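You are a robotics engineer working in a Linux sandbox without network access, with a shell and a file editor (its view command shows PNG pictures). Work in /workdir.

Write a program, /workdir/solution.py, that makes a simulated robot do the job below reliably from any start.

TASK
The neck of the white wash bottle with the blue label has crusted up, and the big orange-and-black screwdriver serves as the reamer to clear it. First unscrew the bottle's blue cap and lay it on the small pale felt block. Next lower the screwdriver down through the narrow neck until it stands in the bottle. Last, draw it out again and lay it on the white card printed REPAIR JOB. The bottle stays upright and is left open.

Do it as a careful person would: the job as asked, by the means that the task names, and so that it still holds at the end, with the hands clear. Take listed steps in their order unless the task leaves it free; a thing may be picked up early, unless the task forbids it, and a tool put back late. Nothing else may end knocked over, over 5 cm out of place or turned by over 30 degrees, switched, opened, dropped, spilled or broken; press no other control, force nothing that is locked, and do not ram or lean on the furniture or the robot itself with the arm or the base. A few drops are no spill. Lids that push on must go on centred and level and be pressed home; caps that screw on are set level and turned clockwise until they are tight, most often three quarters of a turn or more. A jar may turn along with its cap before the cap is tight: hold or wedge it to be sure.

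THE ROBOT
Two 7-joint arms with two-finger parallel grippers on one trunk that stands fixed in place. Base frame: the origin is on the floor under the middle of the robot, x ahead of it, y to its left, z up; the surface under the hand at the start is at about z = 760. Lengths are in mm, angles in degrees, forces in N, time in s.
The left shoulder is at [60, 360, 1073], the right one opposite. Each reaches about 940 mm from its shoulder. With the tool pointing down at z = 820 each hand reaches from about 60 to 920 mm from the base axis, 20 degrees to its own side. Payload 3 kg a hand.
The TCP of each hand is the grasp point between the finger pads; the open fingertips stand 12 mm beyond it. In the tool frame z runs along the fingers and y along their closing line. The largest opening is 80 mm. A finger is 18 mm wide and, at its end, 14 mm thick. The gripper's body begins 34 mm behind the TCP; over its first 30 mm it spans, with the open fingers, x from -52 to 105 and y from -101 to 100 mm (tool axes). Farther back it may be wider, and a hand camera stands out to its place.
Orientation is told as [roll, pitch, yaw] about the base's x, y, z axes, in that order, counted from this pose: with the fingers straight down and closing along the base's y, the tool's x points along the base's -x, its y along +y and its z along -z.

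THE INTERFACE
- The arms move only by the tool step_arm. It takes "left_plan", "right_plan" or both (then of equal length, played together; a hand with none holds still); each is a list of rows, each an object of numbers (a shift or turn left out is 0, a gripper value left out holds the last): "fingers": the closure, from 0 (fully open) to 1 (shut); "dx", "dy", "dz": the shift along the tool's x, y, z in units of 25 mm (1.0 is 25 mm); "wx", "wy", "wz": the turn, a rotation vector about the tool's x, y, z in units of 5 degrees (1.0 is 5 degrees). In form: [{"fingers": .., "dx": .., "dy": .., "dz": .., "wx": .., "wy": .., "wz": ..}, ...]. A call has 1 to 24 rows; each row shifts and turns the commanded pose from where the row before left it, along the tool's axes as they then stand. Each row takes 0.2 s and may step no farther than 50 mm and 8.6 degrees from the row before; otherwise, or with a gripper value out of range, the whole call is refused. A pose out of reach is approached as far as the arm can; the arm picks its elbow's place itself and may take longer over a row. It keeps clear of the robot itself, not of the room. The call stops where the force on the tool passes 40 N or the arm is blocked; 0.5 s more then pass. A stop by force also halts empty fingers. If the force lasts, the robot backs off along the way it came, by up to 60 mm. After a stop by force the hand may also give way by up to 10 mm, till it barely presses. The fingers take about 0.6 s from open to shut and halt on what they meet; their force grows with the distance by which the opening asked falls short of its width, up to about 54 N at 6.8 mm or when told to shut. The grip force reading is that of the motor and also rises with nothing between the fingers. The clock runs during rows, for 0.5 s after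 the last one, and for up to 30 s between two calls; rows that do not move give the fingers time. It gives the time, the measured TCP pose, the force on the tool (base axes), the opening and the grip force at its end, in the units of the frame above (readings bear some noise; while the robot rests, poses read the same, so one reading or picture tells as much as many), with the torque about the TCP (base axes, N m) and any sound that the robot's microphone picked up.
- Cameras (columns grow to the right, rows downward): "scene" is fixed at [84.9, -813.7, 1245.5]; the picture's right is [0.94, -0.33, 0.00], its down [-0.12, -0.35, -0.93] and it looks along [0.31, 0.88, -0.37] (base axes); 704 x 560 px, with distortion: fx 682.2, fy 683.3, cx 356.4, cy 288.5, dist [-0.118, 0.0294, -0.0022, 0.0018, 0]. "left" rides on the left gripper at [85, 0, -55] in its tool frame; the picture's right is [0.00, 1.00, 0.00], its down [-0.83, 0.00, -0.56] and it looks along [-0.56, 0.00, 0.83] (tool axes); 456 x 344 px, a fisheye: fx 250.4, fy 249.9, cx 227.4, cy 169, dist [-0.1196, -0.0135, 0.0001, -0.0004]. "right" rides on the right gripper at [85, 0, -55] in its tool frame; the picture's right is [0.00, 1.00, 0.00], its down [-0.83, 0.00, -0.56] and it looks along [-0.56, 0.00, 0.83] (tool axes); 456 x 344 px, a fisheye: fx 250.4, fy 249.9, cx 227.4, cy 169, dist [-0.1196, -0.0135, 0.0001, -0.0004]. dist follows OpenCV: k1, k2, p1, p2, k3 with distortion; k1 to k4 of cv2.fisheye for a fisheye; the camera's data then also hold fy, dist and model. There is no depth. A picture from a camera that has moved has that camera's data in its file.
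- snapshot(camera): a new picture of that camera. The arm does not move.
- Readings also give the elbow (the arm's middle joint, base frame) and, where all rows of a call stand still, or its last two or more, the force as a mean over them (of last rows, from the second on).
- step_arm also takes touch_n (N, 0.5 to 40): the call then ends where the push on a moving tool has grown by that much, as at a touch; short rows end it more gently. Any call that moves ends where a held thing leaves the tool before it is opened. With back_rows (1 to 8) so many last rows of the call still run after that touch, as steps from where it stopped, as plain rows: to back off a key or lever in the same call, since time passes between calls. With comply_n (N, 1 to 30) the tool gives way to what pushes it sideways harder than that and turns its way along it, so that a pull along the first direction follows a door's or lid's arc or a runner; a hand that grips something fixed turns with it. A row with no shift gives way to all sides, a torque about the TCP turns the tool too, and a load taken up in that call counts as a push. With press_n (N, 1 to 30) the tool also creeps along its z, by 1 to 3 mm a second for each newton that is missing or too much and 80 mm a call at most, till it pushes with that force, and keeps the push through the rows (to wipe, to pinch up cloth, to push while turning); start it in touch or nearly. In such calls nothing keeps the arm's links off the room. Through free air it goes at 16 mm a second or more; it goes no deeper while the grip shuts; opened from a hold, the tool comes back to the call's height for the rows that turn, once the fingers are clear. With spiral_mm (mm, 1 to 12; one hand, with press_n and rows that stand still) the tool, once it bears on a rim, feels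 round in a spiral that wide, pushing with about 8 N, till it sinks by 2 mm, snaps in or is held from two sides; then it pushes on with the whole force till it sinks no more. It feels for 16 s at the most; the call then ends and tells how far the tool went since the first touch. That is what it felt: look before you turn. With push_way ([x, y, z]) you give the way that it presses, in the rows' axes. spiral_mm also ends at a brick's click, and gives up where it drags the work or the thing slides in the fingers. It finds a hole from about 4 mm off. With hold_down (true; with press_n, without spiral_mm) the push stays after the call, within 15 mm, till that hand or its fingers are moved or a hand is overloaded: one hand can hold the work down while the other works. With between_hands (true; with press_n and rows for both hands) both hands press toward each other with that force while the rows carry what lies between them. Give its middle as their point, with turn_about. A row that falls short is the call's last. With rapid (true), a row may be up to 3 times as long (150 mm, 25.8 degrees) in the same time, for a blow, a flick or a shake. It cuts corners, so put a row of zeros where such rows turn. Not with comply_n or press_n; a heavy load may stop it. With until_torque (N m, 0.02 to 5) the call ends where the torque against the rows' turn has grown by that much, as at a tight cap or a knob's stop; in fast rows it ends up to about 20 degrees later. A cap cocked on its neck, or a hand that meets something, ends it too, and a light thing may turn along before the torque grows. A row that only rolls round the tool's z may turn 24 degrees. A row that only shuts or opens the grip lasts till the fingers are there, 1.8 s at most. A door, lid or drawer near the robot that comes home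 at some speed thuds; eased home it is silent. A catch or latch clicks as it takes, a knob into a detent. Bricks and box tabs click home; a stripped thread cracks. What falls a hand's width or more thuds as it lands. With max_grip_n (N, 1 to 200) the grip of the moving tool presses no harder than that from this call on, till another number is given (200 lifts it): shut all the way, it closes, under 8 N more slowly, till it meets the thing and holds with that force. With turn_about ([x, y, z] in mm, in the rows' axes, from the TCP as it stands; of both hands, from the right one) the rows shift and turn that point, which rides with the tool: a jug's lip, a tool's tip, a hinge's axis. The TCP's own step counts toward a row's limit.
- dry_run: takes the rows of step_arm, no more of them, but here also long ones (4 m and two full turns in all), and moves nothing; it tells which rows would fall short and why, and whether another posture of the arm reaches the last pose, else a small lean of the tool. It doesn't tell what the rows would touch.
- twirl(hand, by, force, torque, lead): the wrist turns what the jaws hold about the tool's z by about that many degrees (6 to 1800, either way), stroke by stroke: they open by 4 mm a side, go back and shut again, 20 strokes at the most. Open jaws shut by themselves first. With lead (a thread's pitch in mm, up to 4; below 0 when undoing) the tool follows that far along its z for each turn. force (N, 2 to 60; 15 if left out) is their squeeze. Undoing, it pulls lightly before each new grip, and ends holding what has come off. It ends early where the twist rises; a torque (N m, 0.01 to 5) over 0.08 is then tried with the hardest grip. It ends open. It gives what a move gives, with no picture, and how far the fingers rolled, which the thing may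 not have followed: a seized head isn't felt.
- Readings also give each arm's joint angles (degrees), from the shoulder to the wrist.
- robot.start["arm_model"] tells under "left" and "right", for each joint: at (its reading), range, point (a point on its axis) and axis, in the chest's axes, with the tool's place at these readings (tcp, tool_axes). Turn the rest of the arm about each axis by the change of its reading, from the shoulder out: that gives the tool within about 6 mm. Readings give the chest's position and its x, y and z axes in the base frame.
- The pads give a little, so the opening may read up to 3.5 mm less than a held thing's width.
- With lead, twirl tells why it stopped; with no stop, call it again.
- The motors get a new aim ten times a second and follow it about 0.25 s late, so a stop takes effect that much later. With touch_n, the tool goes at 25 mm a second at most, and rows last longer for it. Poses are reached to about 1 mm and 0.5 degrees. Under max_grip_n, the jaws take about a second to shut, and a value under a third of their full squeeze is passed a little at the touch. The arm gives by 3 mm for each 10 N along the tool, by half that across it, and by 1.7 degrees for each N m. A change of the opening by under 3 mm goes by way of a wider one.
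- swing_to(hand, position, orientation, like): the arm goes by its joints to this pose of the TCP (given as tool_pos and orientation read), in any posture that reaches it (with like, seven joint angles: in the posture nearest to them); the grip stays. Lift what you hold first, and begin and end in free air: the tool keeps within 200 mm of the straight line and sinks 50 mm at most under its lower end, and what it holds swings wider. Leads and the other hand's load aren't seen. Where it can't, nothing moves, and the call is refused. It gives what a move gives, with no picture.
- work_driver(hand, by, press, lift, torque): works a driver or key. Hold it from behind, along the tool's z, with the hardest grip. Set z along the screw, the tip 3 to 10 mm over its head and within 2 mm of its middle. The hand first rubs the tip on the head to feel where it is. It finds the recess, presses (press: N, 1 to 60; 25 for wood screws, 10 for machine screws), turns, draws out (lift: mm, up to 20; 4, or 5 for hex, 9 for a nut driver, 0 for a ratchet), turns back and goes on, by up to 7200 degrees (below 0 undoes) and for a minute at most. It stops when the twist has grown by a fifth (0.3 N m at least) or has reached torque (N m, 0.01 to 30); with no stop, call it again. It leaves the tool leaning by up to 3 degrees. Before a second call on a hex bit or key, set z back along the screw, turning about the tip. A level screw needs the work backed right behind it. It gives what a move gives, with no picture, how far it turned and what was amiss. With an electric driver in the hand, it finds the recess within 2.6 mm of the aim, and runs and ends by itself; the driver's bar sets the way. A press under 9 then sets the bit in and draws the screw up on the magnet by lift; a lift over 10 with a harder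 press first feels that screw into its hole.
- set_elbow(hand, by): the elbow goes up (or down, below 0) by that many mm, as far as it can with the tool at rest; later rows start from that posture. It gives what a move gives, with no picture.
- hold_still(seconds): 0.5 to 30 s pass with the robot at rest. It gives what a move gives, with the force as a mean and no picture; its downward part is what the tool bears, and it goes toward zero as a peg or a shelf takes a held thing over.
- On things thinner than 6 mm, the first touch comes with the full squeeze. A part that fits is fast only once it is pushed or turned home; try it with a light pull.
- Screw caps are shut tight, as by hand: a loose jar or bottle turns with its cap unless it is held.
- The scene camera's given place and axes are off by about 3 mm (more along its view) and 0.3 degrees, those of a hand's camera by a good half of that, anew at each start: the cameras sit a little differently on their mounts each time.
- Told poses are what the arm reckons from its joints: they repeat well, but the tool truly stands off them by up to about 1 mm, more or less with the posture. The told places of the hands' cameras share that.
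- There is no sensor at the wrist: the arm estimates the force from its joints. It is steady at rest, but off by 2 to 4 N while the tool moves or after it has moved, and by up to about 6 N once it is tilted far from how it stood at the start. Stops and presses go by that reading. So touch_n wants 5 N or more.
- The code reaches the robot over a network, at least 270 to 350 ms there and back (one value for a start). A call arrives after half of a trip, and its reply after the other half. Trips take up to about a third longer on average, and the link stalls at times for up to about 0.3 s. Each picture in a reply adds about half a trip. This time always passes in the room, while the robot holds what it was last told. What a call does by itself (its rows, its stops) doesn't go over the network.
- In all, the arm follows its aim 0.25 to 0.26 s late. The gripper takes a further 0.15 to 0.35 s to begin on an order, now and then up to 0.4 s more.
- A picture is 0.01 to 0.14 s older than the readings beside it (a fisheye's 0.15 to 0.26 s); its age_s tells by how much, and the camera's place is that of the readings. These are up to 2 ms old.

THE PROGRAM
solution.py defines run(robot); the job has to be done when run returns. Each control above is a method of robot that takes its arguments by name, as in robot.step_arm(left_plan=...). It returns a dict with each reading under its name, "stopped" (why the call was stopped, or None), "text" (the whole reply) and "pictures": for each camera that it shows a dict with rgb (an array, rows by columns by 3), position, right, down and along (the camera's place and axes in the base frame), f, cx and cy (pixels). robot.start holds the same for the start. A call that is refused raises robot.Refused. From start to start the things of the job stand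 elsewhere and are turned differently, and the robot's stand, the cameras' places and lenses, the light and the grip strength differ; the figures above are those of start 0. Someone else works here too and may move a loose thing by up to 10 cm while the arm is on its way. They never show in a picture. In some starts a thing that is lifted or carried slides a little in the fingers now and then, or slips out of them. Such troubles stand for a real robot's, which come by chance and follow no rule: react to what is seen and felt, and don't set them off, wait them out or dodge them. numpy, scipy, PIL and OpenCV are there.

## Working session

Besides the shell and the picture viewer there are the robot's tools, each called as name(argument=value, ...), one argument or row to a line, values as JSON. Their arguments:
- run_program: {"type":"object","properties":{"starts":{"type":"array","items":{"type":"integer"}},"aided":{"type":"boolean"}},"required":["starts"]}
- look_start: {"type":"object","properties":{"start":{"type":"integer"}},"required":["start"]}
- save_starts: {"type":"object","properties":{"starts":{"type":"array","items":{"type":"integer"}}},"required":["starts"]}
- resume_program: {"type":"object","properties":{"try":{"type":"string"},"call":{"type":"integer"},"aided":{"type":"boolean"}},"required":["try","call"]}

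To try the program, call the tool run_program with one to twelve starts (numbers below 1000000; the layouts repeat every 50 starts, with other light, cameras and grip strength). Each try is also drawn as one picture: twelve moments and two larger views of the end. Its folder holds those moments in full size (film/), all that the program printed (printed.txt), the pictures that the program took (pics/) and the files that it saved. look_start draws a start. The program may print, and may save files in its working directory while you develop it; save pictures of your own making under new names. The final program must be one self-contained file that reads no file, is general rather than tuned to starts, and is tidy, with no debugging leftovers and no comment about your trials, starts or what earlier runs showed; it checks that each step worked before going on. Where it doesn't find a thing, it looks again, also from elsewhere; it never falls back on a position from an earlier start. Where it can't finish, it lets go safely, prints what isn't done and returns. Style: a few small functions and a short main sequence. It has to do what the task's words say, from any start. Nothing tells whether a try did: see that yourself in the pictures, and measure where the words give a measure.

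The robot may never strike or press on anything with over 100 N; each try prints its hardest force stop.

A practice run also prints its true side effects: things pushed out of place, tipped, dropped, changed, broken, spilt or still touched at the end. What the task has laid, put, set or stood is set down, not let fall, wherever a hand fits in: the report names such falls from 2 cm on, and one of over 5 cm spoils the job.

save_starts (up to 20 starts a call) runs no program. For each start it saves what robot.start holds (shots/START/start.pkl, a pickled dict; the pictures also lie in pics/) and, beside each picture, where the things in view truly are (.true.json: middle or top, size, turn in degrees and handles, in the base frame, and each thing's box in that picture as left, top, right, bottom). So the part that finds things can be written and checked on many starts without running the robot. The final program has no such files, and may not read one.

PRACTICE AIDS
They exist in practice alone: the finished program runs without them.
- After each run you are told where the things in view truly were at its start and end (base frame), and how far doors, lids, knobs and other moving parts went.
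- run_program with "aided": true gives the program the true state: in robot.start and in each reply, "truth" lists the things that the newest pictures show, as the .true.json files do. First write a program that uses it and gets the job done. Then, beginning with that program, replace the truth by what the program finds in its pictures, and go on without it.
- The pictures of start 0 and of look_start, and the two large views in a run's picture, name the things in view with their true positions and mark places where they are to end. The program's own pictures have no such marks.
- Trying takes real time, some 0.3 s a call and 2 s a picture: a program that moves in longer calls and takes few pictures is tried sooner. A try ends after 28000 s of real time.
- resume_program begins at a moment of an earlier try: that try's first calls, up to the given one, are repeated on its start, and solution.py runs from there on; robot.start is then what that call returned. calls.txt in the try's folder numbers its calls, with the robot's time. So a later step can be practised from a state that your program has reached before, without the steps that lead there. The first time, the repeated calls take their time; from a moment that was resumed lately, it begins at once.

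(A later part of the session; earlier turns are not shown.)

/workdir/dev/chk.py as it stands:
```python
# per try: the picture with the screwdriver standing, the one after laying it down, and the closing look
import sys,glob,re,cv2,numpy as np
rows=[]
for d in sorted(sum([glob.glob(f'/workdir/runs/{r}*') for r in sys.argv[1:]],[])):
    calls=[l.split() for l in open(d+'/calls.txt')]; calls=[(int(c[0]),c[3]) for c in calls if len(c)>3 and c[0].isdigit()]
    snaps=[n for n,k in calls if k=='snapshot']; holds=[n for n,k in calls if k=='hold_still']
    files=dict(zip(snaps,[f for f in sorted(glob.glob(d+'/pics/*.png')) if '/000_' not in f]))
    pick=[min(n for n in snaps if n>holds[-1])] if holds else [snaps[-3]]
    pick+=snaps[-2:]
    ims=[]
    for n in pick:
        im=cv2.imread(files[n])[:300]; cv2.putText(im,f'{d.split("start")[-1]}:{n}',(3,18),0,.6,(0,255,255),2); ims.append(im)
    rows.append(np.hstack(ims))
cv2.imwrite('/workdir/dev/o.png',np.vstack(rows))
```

View /workdir/dev/o.png

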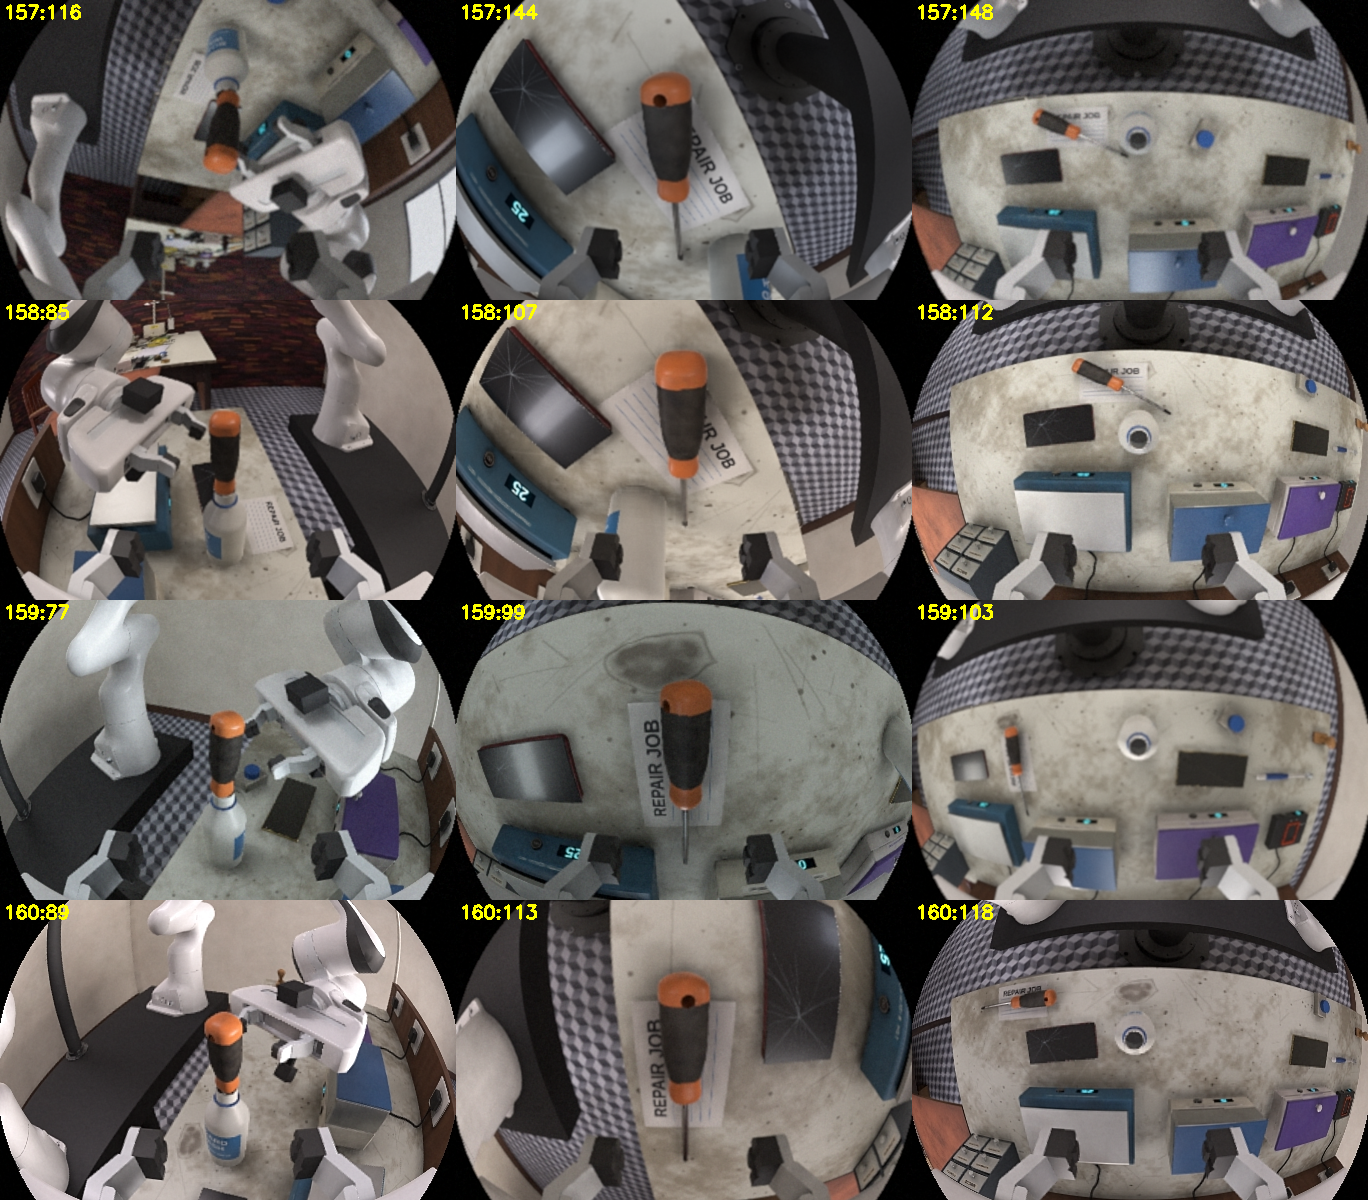

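run_program(
  starts=[35,36,37,38,39,40,41,42,43,44],
)

```text
start 35: the program ran to its end; ended at 258 s after 115 calls; force stops 0; side effects: none; picture: runs/030_start35/film.png
truly, at the start (base frame, mm): board wash bottle middle [356.0, 40.0, 839.0], turned -1.0 degrees; felt polishing block middle [341.0, 167.0, 772.0], turned 33.0 degrees; cross screwdriver middle [420.0, 100.0, 775.0], turned 90.0 degrees; wash bottle top [356.0, 40.0, 764.0], turned -1.0 degrees; index card middle [335.0, -170.0, 761.0], turned 90.0 degrees; curing box lid middle [580.0, 290.0, 836.0], turned to -0.0 degrees (shut 0.0, open 105.0); blue screen heater middle [580.0, -250.0, 800.0], turned 90.0 degrees; blue screen heater plug middle [823.0, -250.0, 860.0], turned -90.0 degrees; mics drawer middle [727.0, -494.0, 944.0], slid to 0.0 (shut 0.0, open 95.0); curing box key middle [516.0, 260.0, 785.0], slid to -0.0 (shut 0.0, open 2.0); white UV curing box middle [580.0, 290.0, 794.0], turned 90.0 degrees; screen heater key middle [503.0, -280.0, 788.0], slid to -0.0 (shut 0.0, open 2.0); ultrasonic bath lid middle [579.0, 20.0, 883.0], turned to -0.0 degrees (shut 0.0, open 105.0); blue screen heater cord middle [749.0, -242.0, 775.0]; cameras drawer middle [727.0, -494.0, 866.0], slid to 0.0 (shut 0.0, open 95.0); clear glass guard middle [425.0, 300.0, 769.0], turned 87.0 degrees
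truly, at the end (base frame, mm): board wash bottle middle [355.0, 44.0, 839.0], turned 1.0 degrees; felt polishing block middle [341.0, 167.0, 772.0], turned 33.0 degrees; cross screwdriver middle [338.0, -186.0, 775.0], turned -87.0 degrees; wash bottle top [355.0, 44.0, 764.0], turned 1.0 degrees; index card middle [335.0, -170.0, 761.0], turned 90.0 degrees; mics drawer middle [727.0, -494.0, 944.0], slid to 0.0 (shut 0.0, open 95.0); ports drawer middle [727.0, -577.0, 944.0], slid to 0.0 (shut 0.0, open 95.0)
truly, parts that move: curing box lid turns from 0 (shut) to 105 (open) degrees: -0 at the start, -0 to -0 on the way, -0 at the end; mics drawer slides from 0 (shut) to 95 (open) mm: 0 at the start, 0 to 0 on the way, 0 at the end; curing box key slides from 0 (shut) to 2 (open) mm: -0 at the start, -0 to -0 on the way, -0 at the end; screen heater key slides from 0 (shut) to 2 (open) mm: -0 at the start, -0 to -0 on the way, -0 at the end; ultrasonic bath lid turns from 0 (shut) to 105 (open) degrees: -0 at the start, -0 to -0 on the way, -0 at the end; cameras drawer slides from 0 (shut) to 95 (open) mm: 0 at the start, 0 to 0 on the way, 0 at the end; battery charger key slides from 0 (shut) to 2 (open) mm: -0 at the start, -0 to -0 on the way, -0 at the end; ultrasonic bath key slides from 0 (shut) to 2 (open) mm: -0 at the start, -0 to -0 on the way, -0 at the end
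Done.

start 36: the program ran to its end; ended at 254 s after 116 calls; force stops 0; side effects: none; picture: runs/030_start36/film.png
truly, at the start (base frame, mm): board wash bottle middle [434.0, -53.0, 839.0], turned 139.0 degrees; felt polishing block middle [294.0, 227.0, 772.0], turned 90.0 degrees; cross screwdriver middle [378.0, 72.0, 775.0], turned 167.0 degrees; wash bottle top [434.0, -53.0, 764.0], turned 139.0 degrees; index card middle [335.0, -120.0, 761.0], turned 90.0 degrees; ultrasonic bath lid middle [579.0, 70.0, 883.0], turned to -0.0 degrees (shut 0.0, open 105.0); blue bottle cap middle [434.0, -53.0, 913.0], turned 139.0 degrees; mics drawer middle [727.0, -443.0, 944.0], slid to 0.0 (shut 0.0, open 95.0); steel ultrasonic bath middle [580.0, 70.0, 820.0], turned 90.0 degrees; blue screen heater middle [580.0, -200.0, 800.0], turned 90.0 degrees; ultrasonic bath key middle [526.0, 40.0, 787.0], slid to -0.0 (shut 0.0, open 2.0); screen heater key middle [504.0, -230.0, 788.0], slid to -0.0 (shut 0.0, open 2.0); curing box lid middle [580.0, 340.0, 836.0], turned to -0.0 degrees (shut 0.0, open 105.0); cameras drawer middle [727.0, -443.0, 866.0], slid to 0.0 (shut 0.0, open 95.0); curing box key middle [516.0, 310.0, 785.0], slid to -0.0 (shut 0.0, open 2.0); ports drawer middle [727.0, -526.0, 944.0], slid to 0.0 (shut 0.0, open 95.0)
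truly, at the end (base frame, mm): board wash bottle middle [434.0, -53.0, 839.0], turned 136.0 degrees; felt polishing block middle [294.0, 227.0, 772.0], turned 90.0 degrees; cross screwdriver middle [321.0, -135.0, 777.0], turned -103.0 degrees; wash bottle top [434.0, -53.0, 764.0], turned 136.0 degrees; index card middle [335.0, -120.0, 761.0], turned 90.0 degrees; mics drawer middle [727.0, -443.0, 944.0], slid to 0.0 (shut 0.0, open 95.0); ports drawer middle [727.0, -526.0, 944.0], slid to 0.0 (shut 0.0, open 95.0)
truly, parts that move: ultrasonic bath lid turns from 0 (shut) to 105 (open) degrees: -0 at the start, -0 to -0 on the way, -0 at the end; mics drawer slides from 0 (shut) to 95 (open) mm: 0 at the start, 0 to 0 on the way, 0 at the end; ultrasonic bath key slides from 0 (shut) to 2 (open) mm: -0 at the start, -0 to -0 on the way, -0 at the end; screen heater key slides from 0 (shut) to 2 (open) mm: -0 at the start, -0 to -0 on the way, -0 at the end; curing box lid turns from 0 (shut) to 105 (open) degrees: -0 at the start, -0 to -0 on the way, -0 at the end; cameras drawer slides from 0 (shut) to 95 (open) mm: 0 at the start, 0 to 0 on the way, 0 at the end; curing box key slides from 0 (shut) to 2 (open) mm: -0 at the start, -0 to -0 on the way, -0 at the end; ports drawer slides from 0 (shut) to 95 (open) mm: 0 at the start, 0 to 0 on the way, 0 at the end
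Done.

start 37: the program ran to its end; ended at 226 s after 104 calls; force stops 0; side effects: none; picture: runs/030_start37/film.png
truly, at the start (base frame, mm): board wash bottle middle [247.0, 61.0, 839.0], turned 176.0 degrees; felt polishing block middle [256.0, 210.0, 772.0], turned 51.0 degrees; cross screwdriver middle [370.0, 150.0, 775.0], turned 90.0 degrees; wash bottle top [247.0, 61.0, 764.0], turned 176.0 degrees; index card middle [311.0, -59.0, 761.0], turned -45.0 degrees; blue bottle cap middle [247.0, 61.0, 913.0], turned 176.0 degrees; ultrasonic bath lid middle [529.0, 70.0, 883.0], turned to -0.0 degrees (shut 0.0, open 105.0); curing box lid middle [530.0, 340.0, 836.0], turned to -0.0 degrees (shut 0.0, open 105.0); steel ultrasonic bath middle [530.0, 70.0, 820.0], turned 90.0 degrees; blue screen heater middle [530.0, -200.0, 800.0], turned 90.0 degrees; curing box key middle [466.0, 310.0, 785.0], slid to -0.0 (shut 0.0, open 2.0); screen heater key middle [453.0, -230.0, 788.0], slid to -0.0 (shut 0.0, open 2.0); white UV curing box middle [530.0, 340.0, 794.0], turned 90.0 degrees; cracked screen middle [365.0, -230.0, 768.0], turned 94.0 degrees; clear glass guard middle [375.0, 350.0, 769.0], turned 87.0 degrees; red broken phone middle [365.0, -230.0, 763.0], turned 94.0 degrees
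truly, at the end (base frame, mm): board wash bottle middle [246.0, 61.0, 839.0], turned 176.0 degrees; felt polishing block middle [256.0, 210.0, 772.0], turned 51.0 degrees; cross screwdriver middle [313.0, -59.0, 778.0], turned 138.0 degrees; wash bottle top [246.0, 61.0, 764.0], turned 176.0 degrees; index card middle [311.0, -59.0, 761.0], turned -45.0 degrees; mics drawer middle [677.0, -444.0, 944.0], slid to 0.0 (shut 0.0, open 95.0); ports drawer middle [677.0, -527.0, 944.0], slid to 0.0 (shut 0.0, open 95.0)
truly, parts that move: ultrasonic bath lid turns from 0 (shut) to 105 (open) degrees: -0 at the start, -0 to -0 on the way, -0 at the end; curing box lid turns from 0 (shut) to 105 (open) degrees: -0 at the start, -0 to -0 on the way, -0 at the end; curing box key slides from 0 (shut) to 2 (open) mm: -0 at the start, -0 to -0 on the way, -0 at the end; screen heater key slides from 0 (shut) to 2 (open) mm: -0 at the start, -0 to -0 on the way, -0 at the end; mics drawer slides from 0 (shut) to 95 (open) mm: 0 at the start, 0 to 0 on the way, 0 at the end; ports drawer slides from 0 (shut) to 95 (open) mm: 0 at the start, 0 to 0 on the way, 0 at the end; battery charger key slides from 0 (shut) to 2 (open) mm: -0 at the start, -0 to -0 on the way, -0 at the end; ultrasonic bath key slides from 0 (shut) to 2 (open) mm: -0 at the start, -0 to -0 on the way, -0 at the end
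Done.

start 38: the program ran to its end; ended at 224 s after 101 calls; force stops 0; side effects: none; picture: runs/030_start38/film.png
truly, at the start (base frame, mm): board wash bottle middle [305.0, 81.0, 839.0], turned -172.0 degrees; felt polishing block middle [309.0, -11.0, 772.0], turned 115.0 degrees; cross screwdriver middle [420.0, 100.0, 775.0], turned 90.0 degrees; wash bottle top [305.0, 81.0, 764.0], turned -172.0 degrees; index card middle [335.0, -170.0, 761.0], turned 90.0 degrees; curing box lid middle [580.0, 290.0, 836.0], turned to -0.0 degrees (shut 0.0, open 105.0); curing box key middle [516.0, 260.0, 785.0], slid to -0.0 (shut 0.0, open 2.0); blue bottle cap middle [305.0, 81.0, 913.0], turned -172.0 degrees; clear glass guard middle [425.0, 300.0, 769.0], turned 87.0 degrees; white UV curing box middle [580.0, 290.0, 794.0], turned 90.0 degrees; gold phone middle [425.0, 300.0, 764.0], turned 87.0 degrees; blue screen heater plug middle [823.0, -250.0, 860.0], turned -90.0 degrees; ultrasonic bath lid middle [579.0, 20.0, 883.0], turned to -0.0 degrees (shut 0.0, open 105.0); blue screen heater middle [580.0, -250.0, 800.0], turned 90.0 degrees; mics drawer middle [727.0, -494.0, 944.0], slid to 0.0 (shut 0.0, open 95.0); blue screen heater cord middle [749.0, -242.0, 775.0]
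truly, at the end (base frame, mm): board wash bottle middle [306.0, 81.0, 839.0], turned -172.0 degrees; felt polishing block middle [309.0, -11.0, 772.0], turned 115.0 degrees; cross screwdriver middle [343.0, -187.0, 775.0], turned -87.0 degrees; wash bottle top [306.0, 81.0, 764.0], turned -172.0 degrees; index card middle [335.0, -169.0, 761.0], turned 90.0 degrees; mics drawer middle [727.0, -494.0, 944.0], slid to 0.0 (shut 0.0, open 95.0); ports drawer middle [727.0, -577.0, 944.0], slid to 0.0 (shut 0.0, open 95.0)
truly, parts that move: curing box lid turns from 0 (shut) to 105 (open) degrees: -0 at the start, -0 to -0 on the way, -0 at the end; curing box key slides from 0 (shut) to 2 (open) mm: -0 at the start, -0 to -0 on the way, -0 at the end; ultrasonic bath lid turns from 0 (shut) to 105 (open) degrees: -0 at the start, -0 to -0 on the way, -0 at the end; mics drawer slides from 0 (shut) to 95 (open) mm: 0 at the start, 0 to 0 on the way, 0 at the end; battery charger key slides from 0 (shut) to 2 (open) mm: -0 at the start, -0 to -0 on the way, -0 at the end; ultrasonic bath key slides from 0 (shut) to 2 (open) mm: -0 at the start, -0 to -0 on the way, -0 at the end; ports drawer slides from 0 (shut) to 95 (open) mm: 0 at the start, 0 to 0 on the way, 0 at the end; right cupboard door turns from 0 (shut) to 100 (open) degrees: 0 at the start, 0 to 0 on the way, 0 at the end
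Done.

start 39: the program ran to its end; ended at 309 s after 136 calls; force stops 0; side effects: none; picture: runs/030_start39/film.png
truly, at the start (base frame, mm): board wash bottle middle [366.0, -6.0, 839.0], turned 158.0 degrees; felt polishing block middle [410.0, 179.0, 772.0], turned 89.0 degrees; cross screwdriver middle [282.0, 67.0, 775.0], turned 90.0 degrees; wash bottle top [366.0, -6.0, 764.0], turned 158.0 degrees; index card middle [335.0, -120.0, 761.0], turned 90.0 degrees; ultrasonic bath lid middle [579.0, 70.0, 883.0], turned to -0.0 degrees (shut 0.0, open 105.0); blue bottle cap middle [366.0, -6.0, 913.0], turned 158.0 degrees; curing box lid middle [580.0, 340.0, 836.0], turned to -0.0 degrees (shut 0.0, open 105.0); steel ultrasonic bath middle [580.0, 70.0, 820.0], turned 90.0 degrees; mics drawer middle [727.0, -444.0, 944.0], slid to 0.0 (shut 0.0, open 95.0); curing box key middle [516.0, 310.0, 785.0], slid to -0.0 (shut 0.0, open 2.0); ultrasonic bath key middle [526.0, 40.0, 787.0], slid to -0.0 (shut 0.0, open 2.0); blue screen heater middle [580.0, -200.0, 800.0], turned 90.0 degrees; screen heater key middle [503.0, -230.0, 788.0], slid to -0.0 (shut 0.0, open 2.0); white UV curing box middle [580.0, 340.0, 794.0], turned 90.0 degrees; cameras drawer middle [727.0, -444.0, 866.0], slid to 0.0 (shut 0.0, open 95.0)
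truly, at the end (base frame, mm): board wash bottle middle [368.0, -5.0, 839.0], turned 164.0 degrees; felt polishing block middle [410.0, 179.0, 772.0], turned 89.0 degrees; cross screwdriver middle [350.0, -107.0, 777.0], turned 39.0 degrees; wash bottle top [368.0, -5.0, 764.0], turned 164.0 degrees; index card middle [335.0, -120.0, 761.0], turned 90.0 degrees; mics drawer middle [727.0, -444.0, 944.0], slid to 0.0 (shut 0.0, open 95.0); ports drawer middle [727.0, -527.0, 944.0], slid to 0.0 (shut 0.0, open 95.0)
truly, parts that move: ultrasonic bath lid turns from 0 (shut) to 105 (open) degrees: -0 at the start, -0 to -0 on the way, -0 at the end; curing box lid turns from 0 (shut) to 105 (open) degrees: -0 at the start, -0 to -0 on the way, -0 at the end; mics drawer slides from 0 (shut) to 95 (open) mm: 0 at the start, 0 to 0 on the way, 0 at the end; curing box key slides from 0 (shut) to 2 (open) mm: -0 at the start, -0 to -0 on the way, -0 at the end; ultrasonic bath key slides from 0 (shut) to 2 (open) mm: -0 at the start, -0 to -0 on the way, -0 at the end; screen heater key slides from 0 (shut) to 2 (open) mm: -0 at the start, -0 to -0 on the way, -0 at the end; cameras drawer slides from 0 (shut) to 95 (open) mm: 0 at the start, 0 to 0 on the way, 0 at the end; ports drawer slides from 0 (shut) to 95 (open) mm: 0 at the start, 0 to 0 on the way, 0 at the end
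Done.

start 40: the program ran to its end; ended at 291 s after 134 calls; force stops 0; side effects: none; picture: runs/030_start40/film.png
truly, at the start (base frame, mm): board wash bottle middle [424.0, -156.0, 839.0], turned 3.0 degrees; felt polishing block middle [300.0, 81.0, 772.0], turned 89.0 degrees; cross screwdriver middle [414.0, 88.0, 775.0], turned -129.0 degrees; wash bottle top [424.0, -156.0, 764.0], turned 3.0 degrees; index card middle [335.0, -170.0, 761.0], turned 90.0 degrees; ultrasonic bath lid middle [579.0, 20.0, 883.0], turned to -0.0 degrees (shut 0.0, open 105.0); blue bottle cap middle [424.0, -156.0, 913.0], turned 3.0 degrees; steel ultrasonic bath middle [580.0, 20.0, 820.0], turned 90.0 degrees; curing box lid middle [580.0, 290.0, 836.0], turned to -0.0 degrees (shut 0.0, open 105.0); ultrasonic bath key middle [526.0, -10.0, 787.0], slid to -0.0 (shut 0.0, open 2.0); curing box key middle [516.0, 260.0, 785.0], slid to -0.0 (shut 0.0, open 2.0); white UV curing box middle [580.0, 290.0, 794.0], turned 90.0 degrees; screen heater key middle [504.0, -280.0, 788.0], slid to -0.0 (shut 0.0, open 2.0); cracked screen middle [415.0, -280.0, 768.0], turned 94.0 degrees; steel ultrasonic bath plug middle [823.0, 20.0, 860.0], turned -90.0 degrees; red broken phone middle [415.0, -280.0, 763.0], turned 94.0 degrees
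truly, at the end (base frame, mm): board wash bottle middle [424.0, -156.0, 839.0], turned 4.0 degrees; felt polishing block middle [300.0, 81.0, 772.0], turned 89.0 degrees; cross screwdriver middle [354.0, -161.0, 770.0], turned 61.0 degrees; wash bottle top [424.0, -156.0, 764.0], turned 4.0 degrees; index card middle [336.0, -170.0, 761.0], turned 90.0 degrees; mics drawer middle [727.0, -493.0, 944.0], slid to 0.0 (shut 0.0, open 95.0); ports drawer middle [727.0, -576.0, 944.0], slid to 0.0 (shut 0.0, open 95.0)
truly, parts that move: ultrasonic bath lid turns from 0 (shut) to 105 (open) degrees: -0 at the start, -0 to -0 on the way, -0 at the end; curing box lid turns from 0 (shut) to 105 (open) degrees: -0 at the start, -0 to -0 on the way, -0 at the end; ultrasonic bath key slides from 0 (shut) to 2 (open) mm: -0 at the start, -0 to -0 on the way, -0 at the end; curing box key slides from 0 (shut) to 2 (open) mm: -0 at the start, -0 to -0 on the way, -0 at the end; screen heater key slides from 0 (shut) to 2 (open) mm: -0 at the start, -0 to -0 on the way, -0 at the end; mics drawer slides from 0 (shut) to 95 (open) mm: 0 at the start, 0 to 0 on the way, 0 at the end; battery charger key slides from 0 (shut) to 2 (open) mm: -0 at the start, -0 to -0 on the way, -0 at the end; ports drawer slides from 0 (shut) to 95 (open) mm: 0 at the start, 0 to 0 on the way, 0 at the end
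Done.

start 41: the program ran to its end; ended at 246 s after 112 calls; force stops 0; side effects: none; picture: runs/030_start41/film.png
truly, at the start (base frame, mm): board wash bottle middle [394.0, -9.0, 839.0], turned 100.0 degrees; felt polishing block middle [286.0, 423.0, 772.0], turned 173.0 degrees; cross screwdriver middle [361.0, 157.0, 775.0], turned 95.0 degrees; wash bottle top [394.0, -9.0, 764.0], turned 100.0 degrees; index card middle [285.0, -120.0, 761.0], turned 90.0 degrees; mics drawer middle [677.0, -443.0, 944.0], slid to 0.0 (shut 0.0, open 95.0); blue screen heater middle [530.0, -200.0, 800.0], turned 90.0 degrees; ultrasonic bath lid middle [529.0, 70.0, 883.0], turned to -0.0 degrees (shut 0.0, open 105.0); curing box lid middle [530.0, 340.0, 836.0], turned to -0.0 degrees (shut 0.0, open 105.0); blue bottle cap middle [394.0, -9.0, 913.0], turned 100.0 degrees; cameras drawer middle [677.0, -443.0, 866.0], slid to 0.0 (shut 0.0, open 95.0); ports drawer middle [677.0, -526.0, 944.0], slid to 0.0 (shut 0.0, open 95.0); white UV curing box plug middle [773.0, 340.0, 860.0], turned -90.0 degrees; cracked screen middle [365.0, -230.0, 768.0], turned 94.0 degrees; blue screen heater plug middle [773.0, -200.0, 860.0], turned -90.0 degrees; grey spares cabinet middle [682.0, -485.0, 880.0], turned 90.0 degrees
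truly, at the end (base frame, mm): board wash bottle middle [394.0, -7.0, 839.0], turned 105.0 degrees; felt polishing block middle [286.0, 423.0, 772.0], turned 173.0 degrees; cross screwdriver middle [276.0, -139.0, 777.0], turned -90.0 degrees; wash bottle top [394.0, -7.0, 764.0], turned 105.0 degrees; index card middle [285.0, -120.0, 761.0], turned 90.0 degrees; mics drawer middle [677.0, -443.0, 944.0], slid to 0.0 (shut 0.0, open 95.0); ports drawer middle [677.0, -526.0, 944.0], slid to 0.0 (shut 0.0, open 95.0)
truly, parts that move: mics drawer slides from 0 (shut) to 95 (open) mm: 0 at the start, 0 to 0 on the way, 0 at the end; ultrasonic bath lid turns from 0 (shut) to 105 (open) degrees: -0 at the start, -0 to -0 on the way, -0 at the end; curing box lid turns from 0 (shut) to 105 (open) degrees: -0 at the start, -0 to -0 on the way, -0 at the end; cameras drawer slides from 0 (shut) to 95 (open) mm: 0 at the start, 0 to 0 on the way, 0 at the end; ports drawer slides from 0 (shut) to 95 (open) mm: 0 at the start, 0 to 0 on the way, 0 at the end; curing box key slides from 0 (shut) to 2 (open) mm: -0 at the start, -0 to -0 on the way, -0 at the end; ultrasonic bath key slides from 0 (shut) to 2 (open) mm: -0 at the start, -0 to -0 on the way, -0 at the end; battery charger key slides from 0 (shut) to 2 (open) mm: -0 at the start, -0 to -0 on the way, -0 at the end
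Done.

start 42: the program ran to its end; ended at 197 s after 69 calls; force stops 0; side effects: none; picture: runs/030_start42/film.png
truly, at the start (base frame, mm): board wash bottle middle [316.0, 35.0, 839.0], turned 10.0 degrees; felt polishing block middle [303.0, 355.0, 772.0], turned -58.0 degrees; cross screwdriver middle [434.0, 137.0, 775.0], turned 89.0 degrees; wash bottle top [316.0, 35.0, 764.0], turned 10.0 degrees; index card middle [354.0, -98.0, 761.0], turned 178.0 degrees; blue screen heater middle [580.0, -200.0, 800.0], turned 90.0 degrees; screen heater key middle [504.0, -230.0, 788.0], slid to -0.0 (shut 0.0, open 2.0); curing box lid middle [580.0, 340.0, 836.0], turned to -0.0 degrees (shut 0.0, open 105.0); mics drawer middle [727.0, -443.0, 944.0], slid to 0.0 (shut 0.0, open 95.0); ultrasonic bath lid middle [579.0, 70.0, 883.0], turned to -0.0 degrees (shut 0.0, open 105.0); blue screen heater plug middle [823.0, -200.0, 860.0], turned -90.0 degrees; cracked screen middle [415.0, -230.0, 768.0], turned 94.0 degrees; curing box key middle [516.0, 310.0, 785.0], slid to -0.0 (shut 0.0, open 2.0); red broken phone middle [415.0, -230.0, 763.0], turned 94.0 degrees; white UV curing box middle [580.0, 340.0, 794.0], turned 90.0 degrees; cameras drawer middle [727.0, -443.0, 866.0], slid to 0.0 (shut 0.0, open 95.0)
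truly, at the end (base frame, mm): board wash bottle middle [317.0, 35.0, 839.0], turned 10.0 degrees; felt polishing block middle [303.0, 355.0, 772.0], turned -58.0 degrees; cross screwdriver middle [500.0, 62.0, 775.0], turned 86.0 degrees; wash bottle top [317.0, 35.0, 764.0], turned 10.0 degrees; index card middle [354.0, -98.0, 761.0], turned 178.0 degrees; mics drawer middle [727.0, -443.0, 944.0], slid to 0.0 (shut 0.0, open 95.0); ports drawer middle [727.0, -526.0, 944.0], slid to 0.0 (shut 0.0, open 95.0)
truly, parts that move: screen heater key slides from 0 (shut) to 2 (open) mm: -0 at the start, -0 to -0 on the way, -0 at the end; curing box lid turns from 0 (shut) to 105 (open) degrees: -0 at the start, -0 to -0 on the way, -0 at the end; mics drawer slides from 0 (shut) to 95 (open) mm: 0 at the start, 0 to 0 on the way, 0 at the end; ultrasonic bath lid turns from 0 (shut) to 105 (open) degrees: -0 at the start, -0 to -0 on the way, -0 at the end; curing box key slides from 0 (shut) to 2 (open) mm: -0 at the start, -0 to -0 on the way, -0 at the end; cameras drawer slides from 0 (shut) to 95 (open) mm: 0 at the start, 0 to 0 on the way, 0 at the end; ultrasonic bath key slides from 0 (shut) to 2 (open) mm: -0 at the start, -0 to -0 on the way, -0 at the end; ports drawer slides from 0 (shut) to 95 (open) mm: 0 at the start, 0 to 0 on the way, 0 at the end
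While trying to stand the screwdriver in the bottle: the driver is not to be seen where it was.
While trying to stand the screwdriver in the bottle: there is no way to pick up the driver.
While trying to stand the screwdriver in the bottle: there is no way to pick up the driver.
While trying to stand the screwdriver in the bottle: there is no way to pick up the driver.
While trying to stand the screwdriver in the bottle: there is no way to pick up the driver.
While trying to stand the screwdriver in the bottle: there is no way to pick up the driver.
While trying to stand the screwdriver in the bottle: there is no way to pick up the driver.
While trying to stand the screwdriver in the bottle: there is no way to pick up the driver.
While trying to stand the screwdriver in the bottle: there is no way to pick up the driver.
Not done: stand the screwdriver in the bottle; draw the screwdriver out and lay it on the card; see that everything is still in its place

start 43: the program ran to its end; ended at 253 s after 106 calls; force stops 0; side effects: none; picture: runs/030_start43/film.png
truly, at the start (base frame, mm): board wash bottle middle [475.0, 21.0, 839.0], turned 26.0 degrees; felt polishing block middle [353.0, 457.0, 772.0], turned 39.0 degrees; cross screwdriver middle [388.0, 163.0, 775.0], turned -33.0 degrees; wash bottle top [475.0, 21.0, 764.0], turned 26.0 degrees; index card middle [385.0, -70.0, 761.0], turned 90.0 degrees; curing box lid middle [630.0, 390.0, 836.0], turned to -0.0 degrees (shut 0.0, open 105.0); ultrasonic bath lid middle [629.0, 120.0, 883.0], turned to -0.0 degrees (shut 0.0, open 105.0); white UV curing box middle [630.0, 390.0, 794.0], turned 90.0 degrees; curing box key middle [566.0, 360.0, 785.0], slid to -0.0 (shut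 0.0, open 2.0); mics drawer middle [777.0, -394.0, 944.0], slid to 0.0 (shut 0.0, open 95.0); blue bottle cap middle [475.0, 21.0, 913.0], turned 26.0 degrees; white UV curing box plug middle [873.0, 390.0, 860.0], turned -90.0 degrees; steel ultrasonic bath middle [630.0, 120.0, 820.0], turned 90.0 degrees; blue screen heater middle [630.0, -150.0, 800.0], turned 90.0 degrees; screen heater key middle [553.0, -180.0, 788.0], slid to -0.0 (shut 0.0, open 2.0); clear glass guard middle [475.0, 400.0, 769.0], turned 87.0 degrees
truly, at the end (base frame, mm): board wash bottle middle [474.0, 23.0, 839.0], turned 25.0 degrees; felt polishing block middle [353.0, 457.0, 772.0], turned 39.0 degrees; cross screwdriver middle [375.0, -88.0, 774.0], turned -109.0 degrees; wash bottle top [474.0, 23.0, 764.0], turned 25.0 degrees; index card middle [385.0, -70.0, 761.0], turned 90.0 degrees; ports drawer middle [777.0, -477.0, 944.0], slid to 0.0 (shut 0.0, open 95.0)
truly, parts that move: curing box lid turns from 0 (shut) to 105 (open) degrees: -0 at the start, -0 to -0 on the way, -0 at the end; ultrasonic bath lid turns from 0 (shut) to 105 (open) degrees: -0 at the start, -0 to -0 on the way, -0 at the end; curing box key slides from 0 (shut) to 2 (open) mm: -0 at the start, -0 to -0 on the way, -0 at the end; mics drawer slides from 0 (shut) to 95 (open) mm: 0 at the start, 0 to 0 on the way, 0 at the end; screen heater key slides from 0 (shut) to 2 (open) mm: -0 at the start, -0 to -0 on the way, -0 at the end; ultrasonic bath key slides from 0 (shut) to 2 (open) mm: -0 at the start, -0 to -0 on the way, -0 at the end; ports drawer slides from 0 (shut) to 95 (open) mm: 0 at the start, 0 to 0 on the way, 0 at the end; battery charger key slides from 0 (shut) to 2 (open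) mm: -0 at the start, -0 to -0 on the way, -0 at the end
Done.

start 44: the program ran to its end; ended at 221 s after 100 calls; force stops 0; side effects: none; picture: runs/030_start44/film.png
truly, at the start (base frame, mm): board wash bottle middle [390.0, 174.0, 839.0], turned 11.0 degrees; felt polishing block middle [413.0, 75.0, 772.0], turned -107.0 degrees; cross screwdriver middle [470.0, 100.0, 775.0], turned 90.0 degrees; wash bottle top [390.0, 174.0, 764.0], turned 11.0 degrees; index card middle [455.0, -83.0, 761.0], turned -89.0 degrees; blue bottle cap middle [390.0, 174.0, 913.0], turned 11.0 degrees; ultrasonic bath lid middle [629.0, 20.0, 883.0], turned to -0.0 degrees (shut 0.0, open 105.0); curing box lid middle [630.0, 290.0, 836.0], turned to -0.0 degrees (shut 0.0, open 105.0); clear glass guard middle [475.0, 300.0, 769.0], turned 87.0 degrees; ultrasonic bath key middle [576.0, -10.0, 787.0], slid to -0.0 (shut 0.0, open 2.0); gold phone middle [475.0, 300.0, 764.0], turned 87.0 degrees; curing box key middle [566.0, 260.0, 785.0], slid to -0.0 (shut 0.0, open 2.0); steel ultrasonic bath middle [630.0, 20.0, 820.0], turned 90.0 degrees; white UV curing box middle [630.0, 290.0, 794.0], turned 90.0 degrees; blue screen heater middle [630.0, -250.0, 800.0], turned 90.0 degrees; toothbrush middle [490.0, 500.0, 768.0], turned 90.0 degrees
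truly, at the end (base frame, mm): board wash bottle middle [389.0, 174.0, 839.0], turned 14.0 degrees; felt polishing block middle [413.0, 76.0, 772.0], turned -107.0 degrees; cross screwdriver middle [460.0, -67.0, 775.0], turned 64.0 degrees; wash bottle top [389.0, 174.0, 764.0], turned 14.0 degrees; index card middle [455.0, -83.0, 761.0], turned -89.0 degrees; mics drawer middle [777.0, -493.0, 944.0], slid to 0.0 (shut 0.0, open 95.0)
truly, parts that move: ultrasonic bath lid turns from 0 (shut) to 105 (open) degrees: -0 at the start, -0 to -0 on the way, -0 at the end; curing box lid turns from 0 (shut) to 105 (open) degrees: -0 at the start, -0 to -0 on the way, -0 at the end; ultrasonic bath key slides from 0 (shut) to 2 (open) mm: -0 at the start, -0 to -0 on the way, -0 at the end; curing box key slides from 0 (shut) to 2 (open) mm: -0 at the start, -0 to -0 on the way, -0 at the end; battery charger key slides from 0 (shut) to 2 (open) mm: -0 at the start, -0 to -0 on the way, -0 at the end; mics drawer slides from 0 (shut) to 95 (open) mm: 0 at the start, 0 to 0 on the way, 0 at the end; cameras drawer slides from 0 (shut) to 95 (open) mm: 0 at the start, 0 to 0 on the way, 0 at the end; screen heater key slides from 0 (shut) to 2 (open) mm: -0 at the start, -0 to -0 on the way, -0 at the end
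Done.
```

```bash
cd /workdir; python dev/chk.py 030_start3; cp dev/o.png dev/o1.png; python dev/chk.py 030_start4; cp dev/o.png dev/o2.png; tail -25 runs/030_start42/calls.txt | tr '\n' ';'
```

```text
45 113.3 s snapshot;46 119.0 s step_arm;47 120.9 s swing_to;48 121.2 s snapshot;49 123.4 s step_arm;50 123.8 s snapshot;51 125.9 s step_arm;52 128.9 s swing_to;53 131.4 s swing_to;54 133.9 s swing_to;55 135.8 s swing_to;56 136.2 s snapshot;57 144.5 s swing_to;58 144.8 s snapshot;59 151.7 s snapshot;60 158.1 s step_arm;61 158.9 s snapshot;62 165.9 s step_arm;63 166.9 s snapshot;64 173.8 s step_arm;65 174.7 s snapshot;66 181.1 s snapshot;67 188.2 s step_arm;68 189.1 s snapshot;69 197.0 s swing_to;
```

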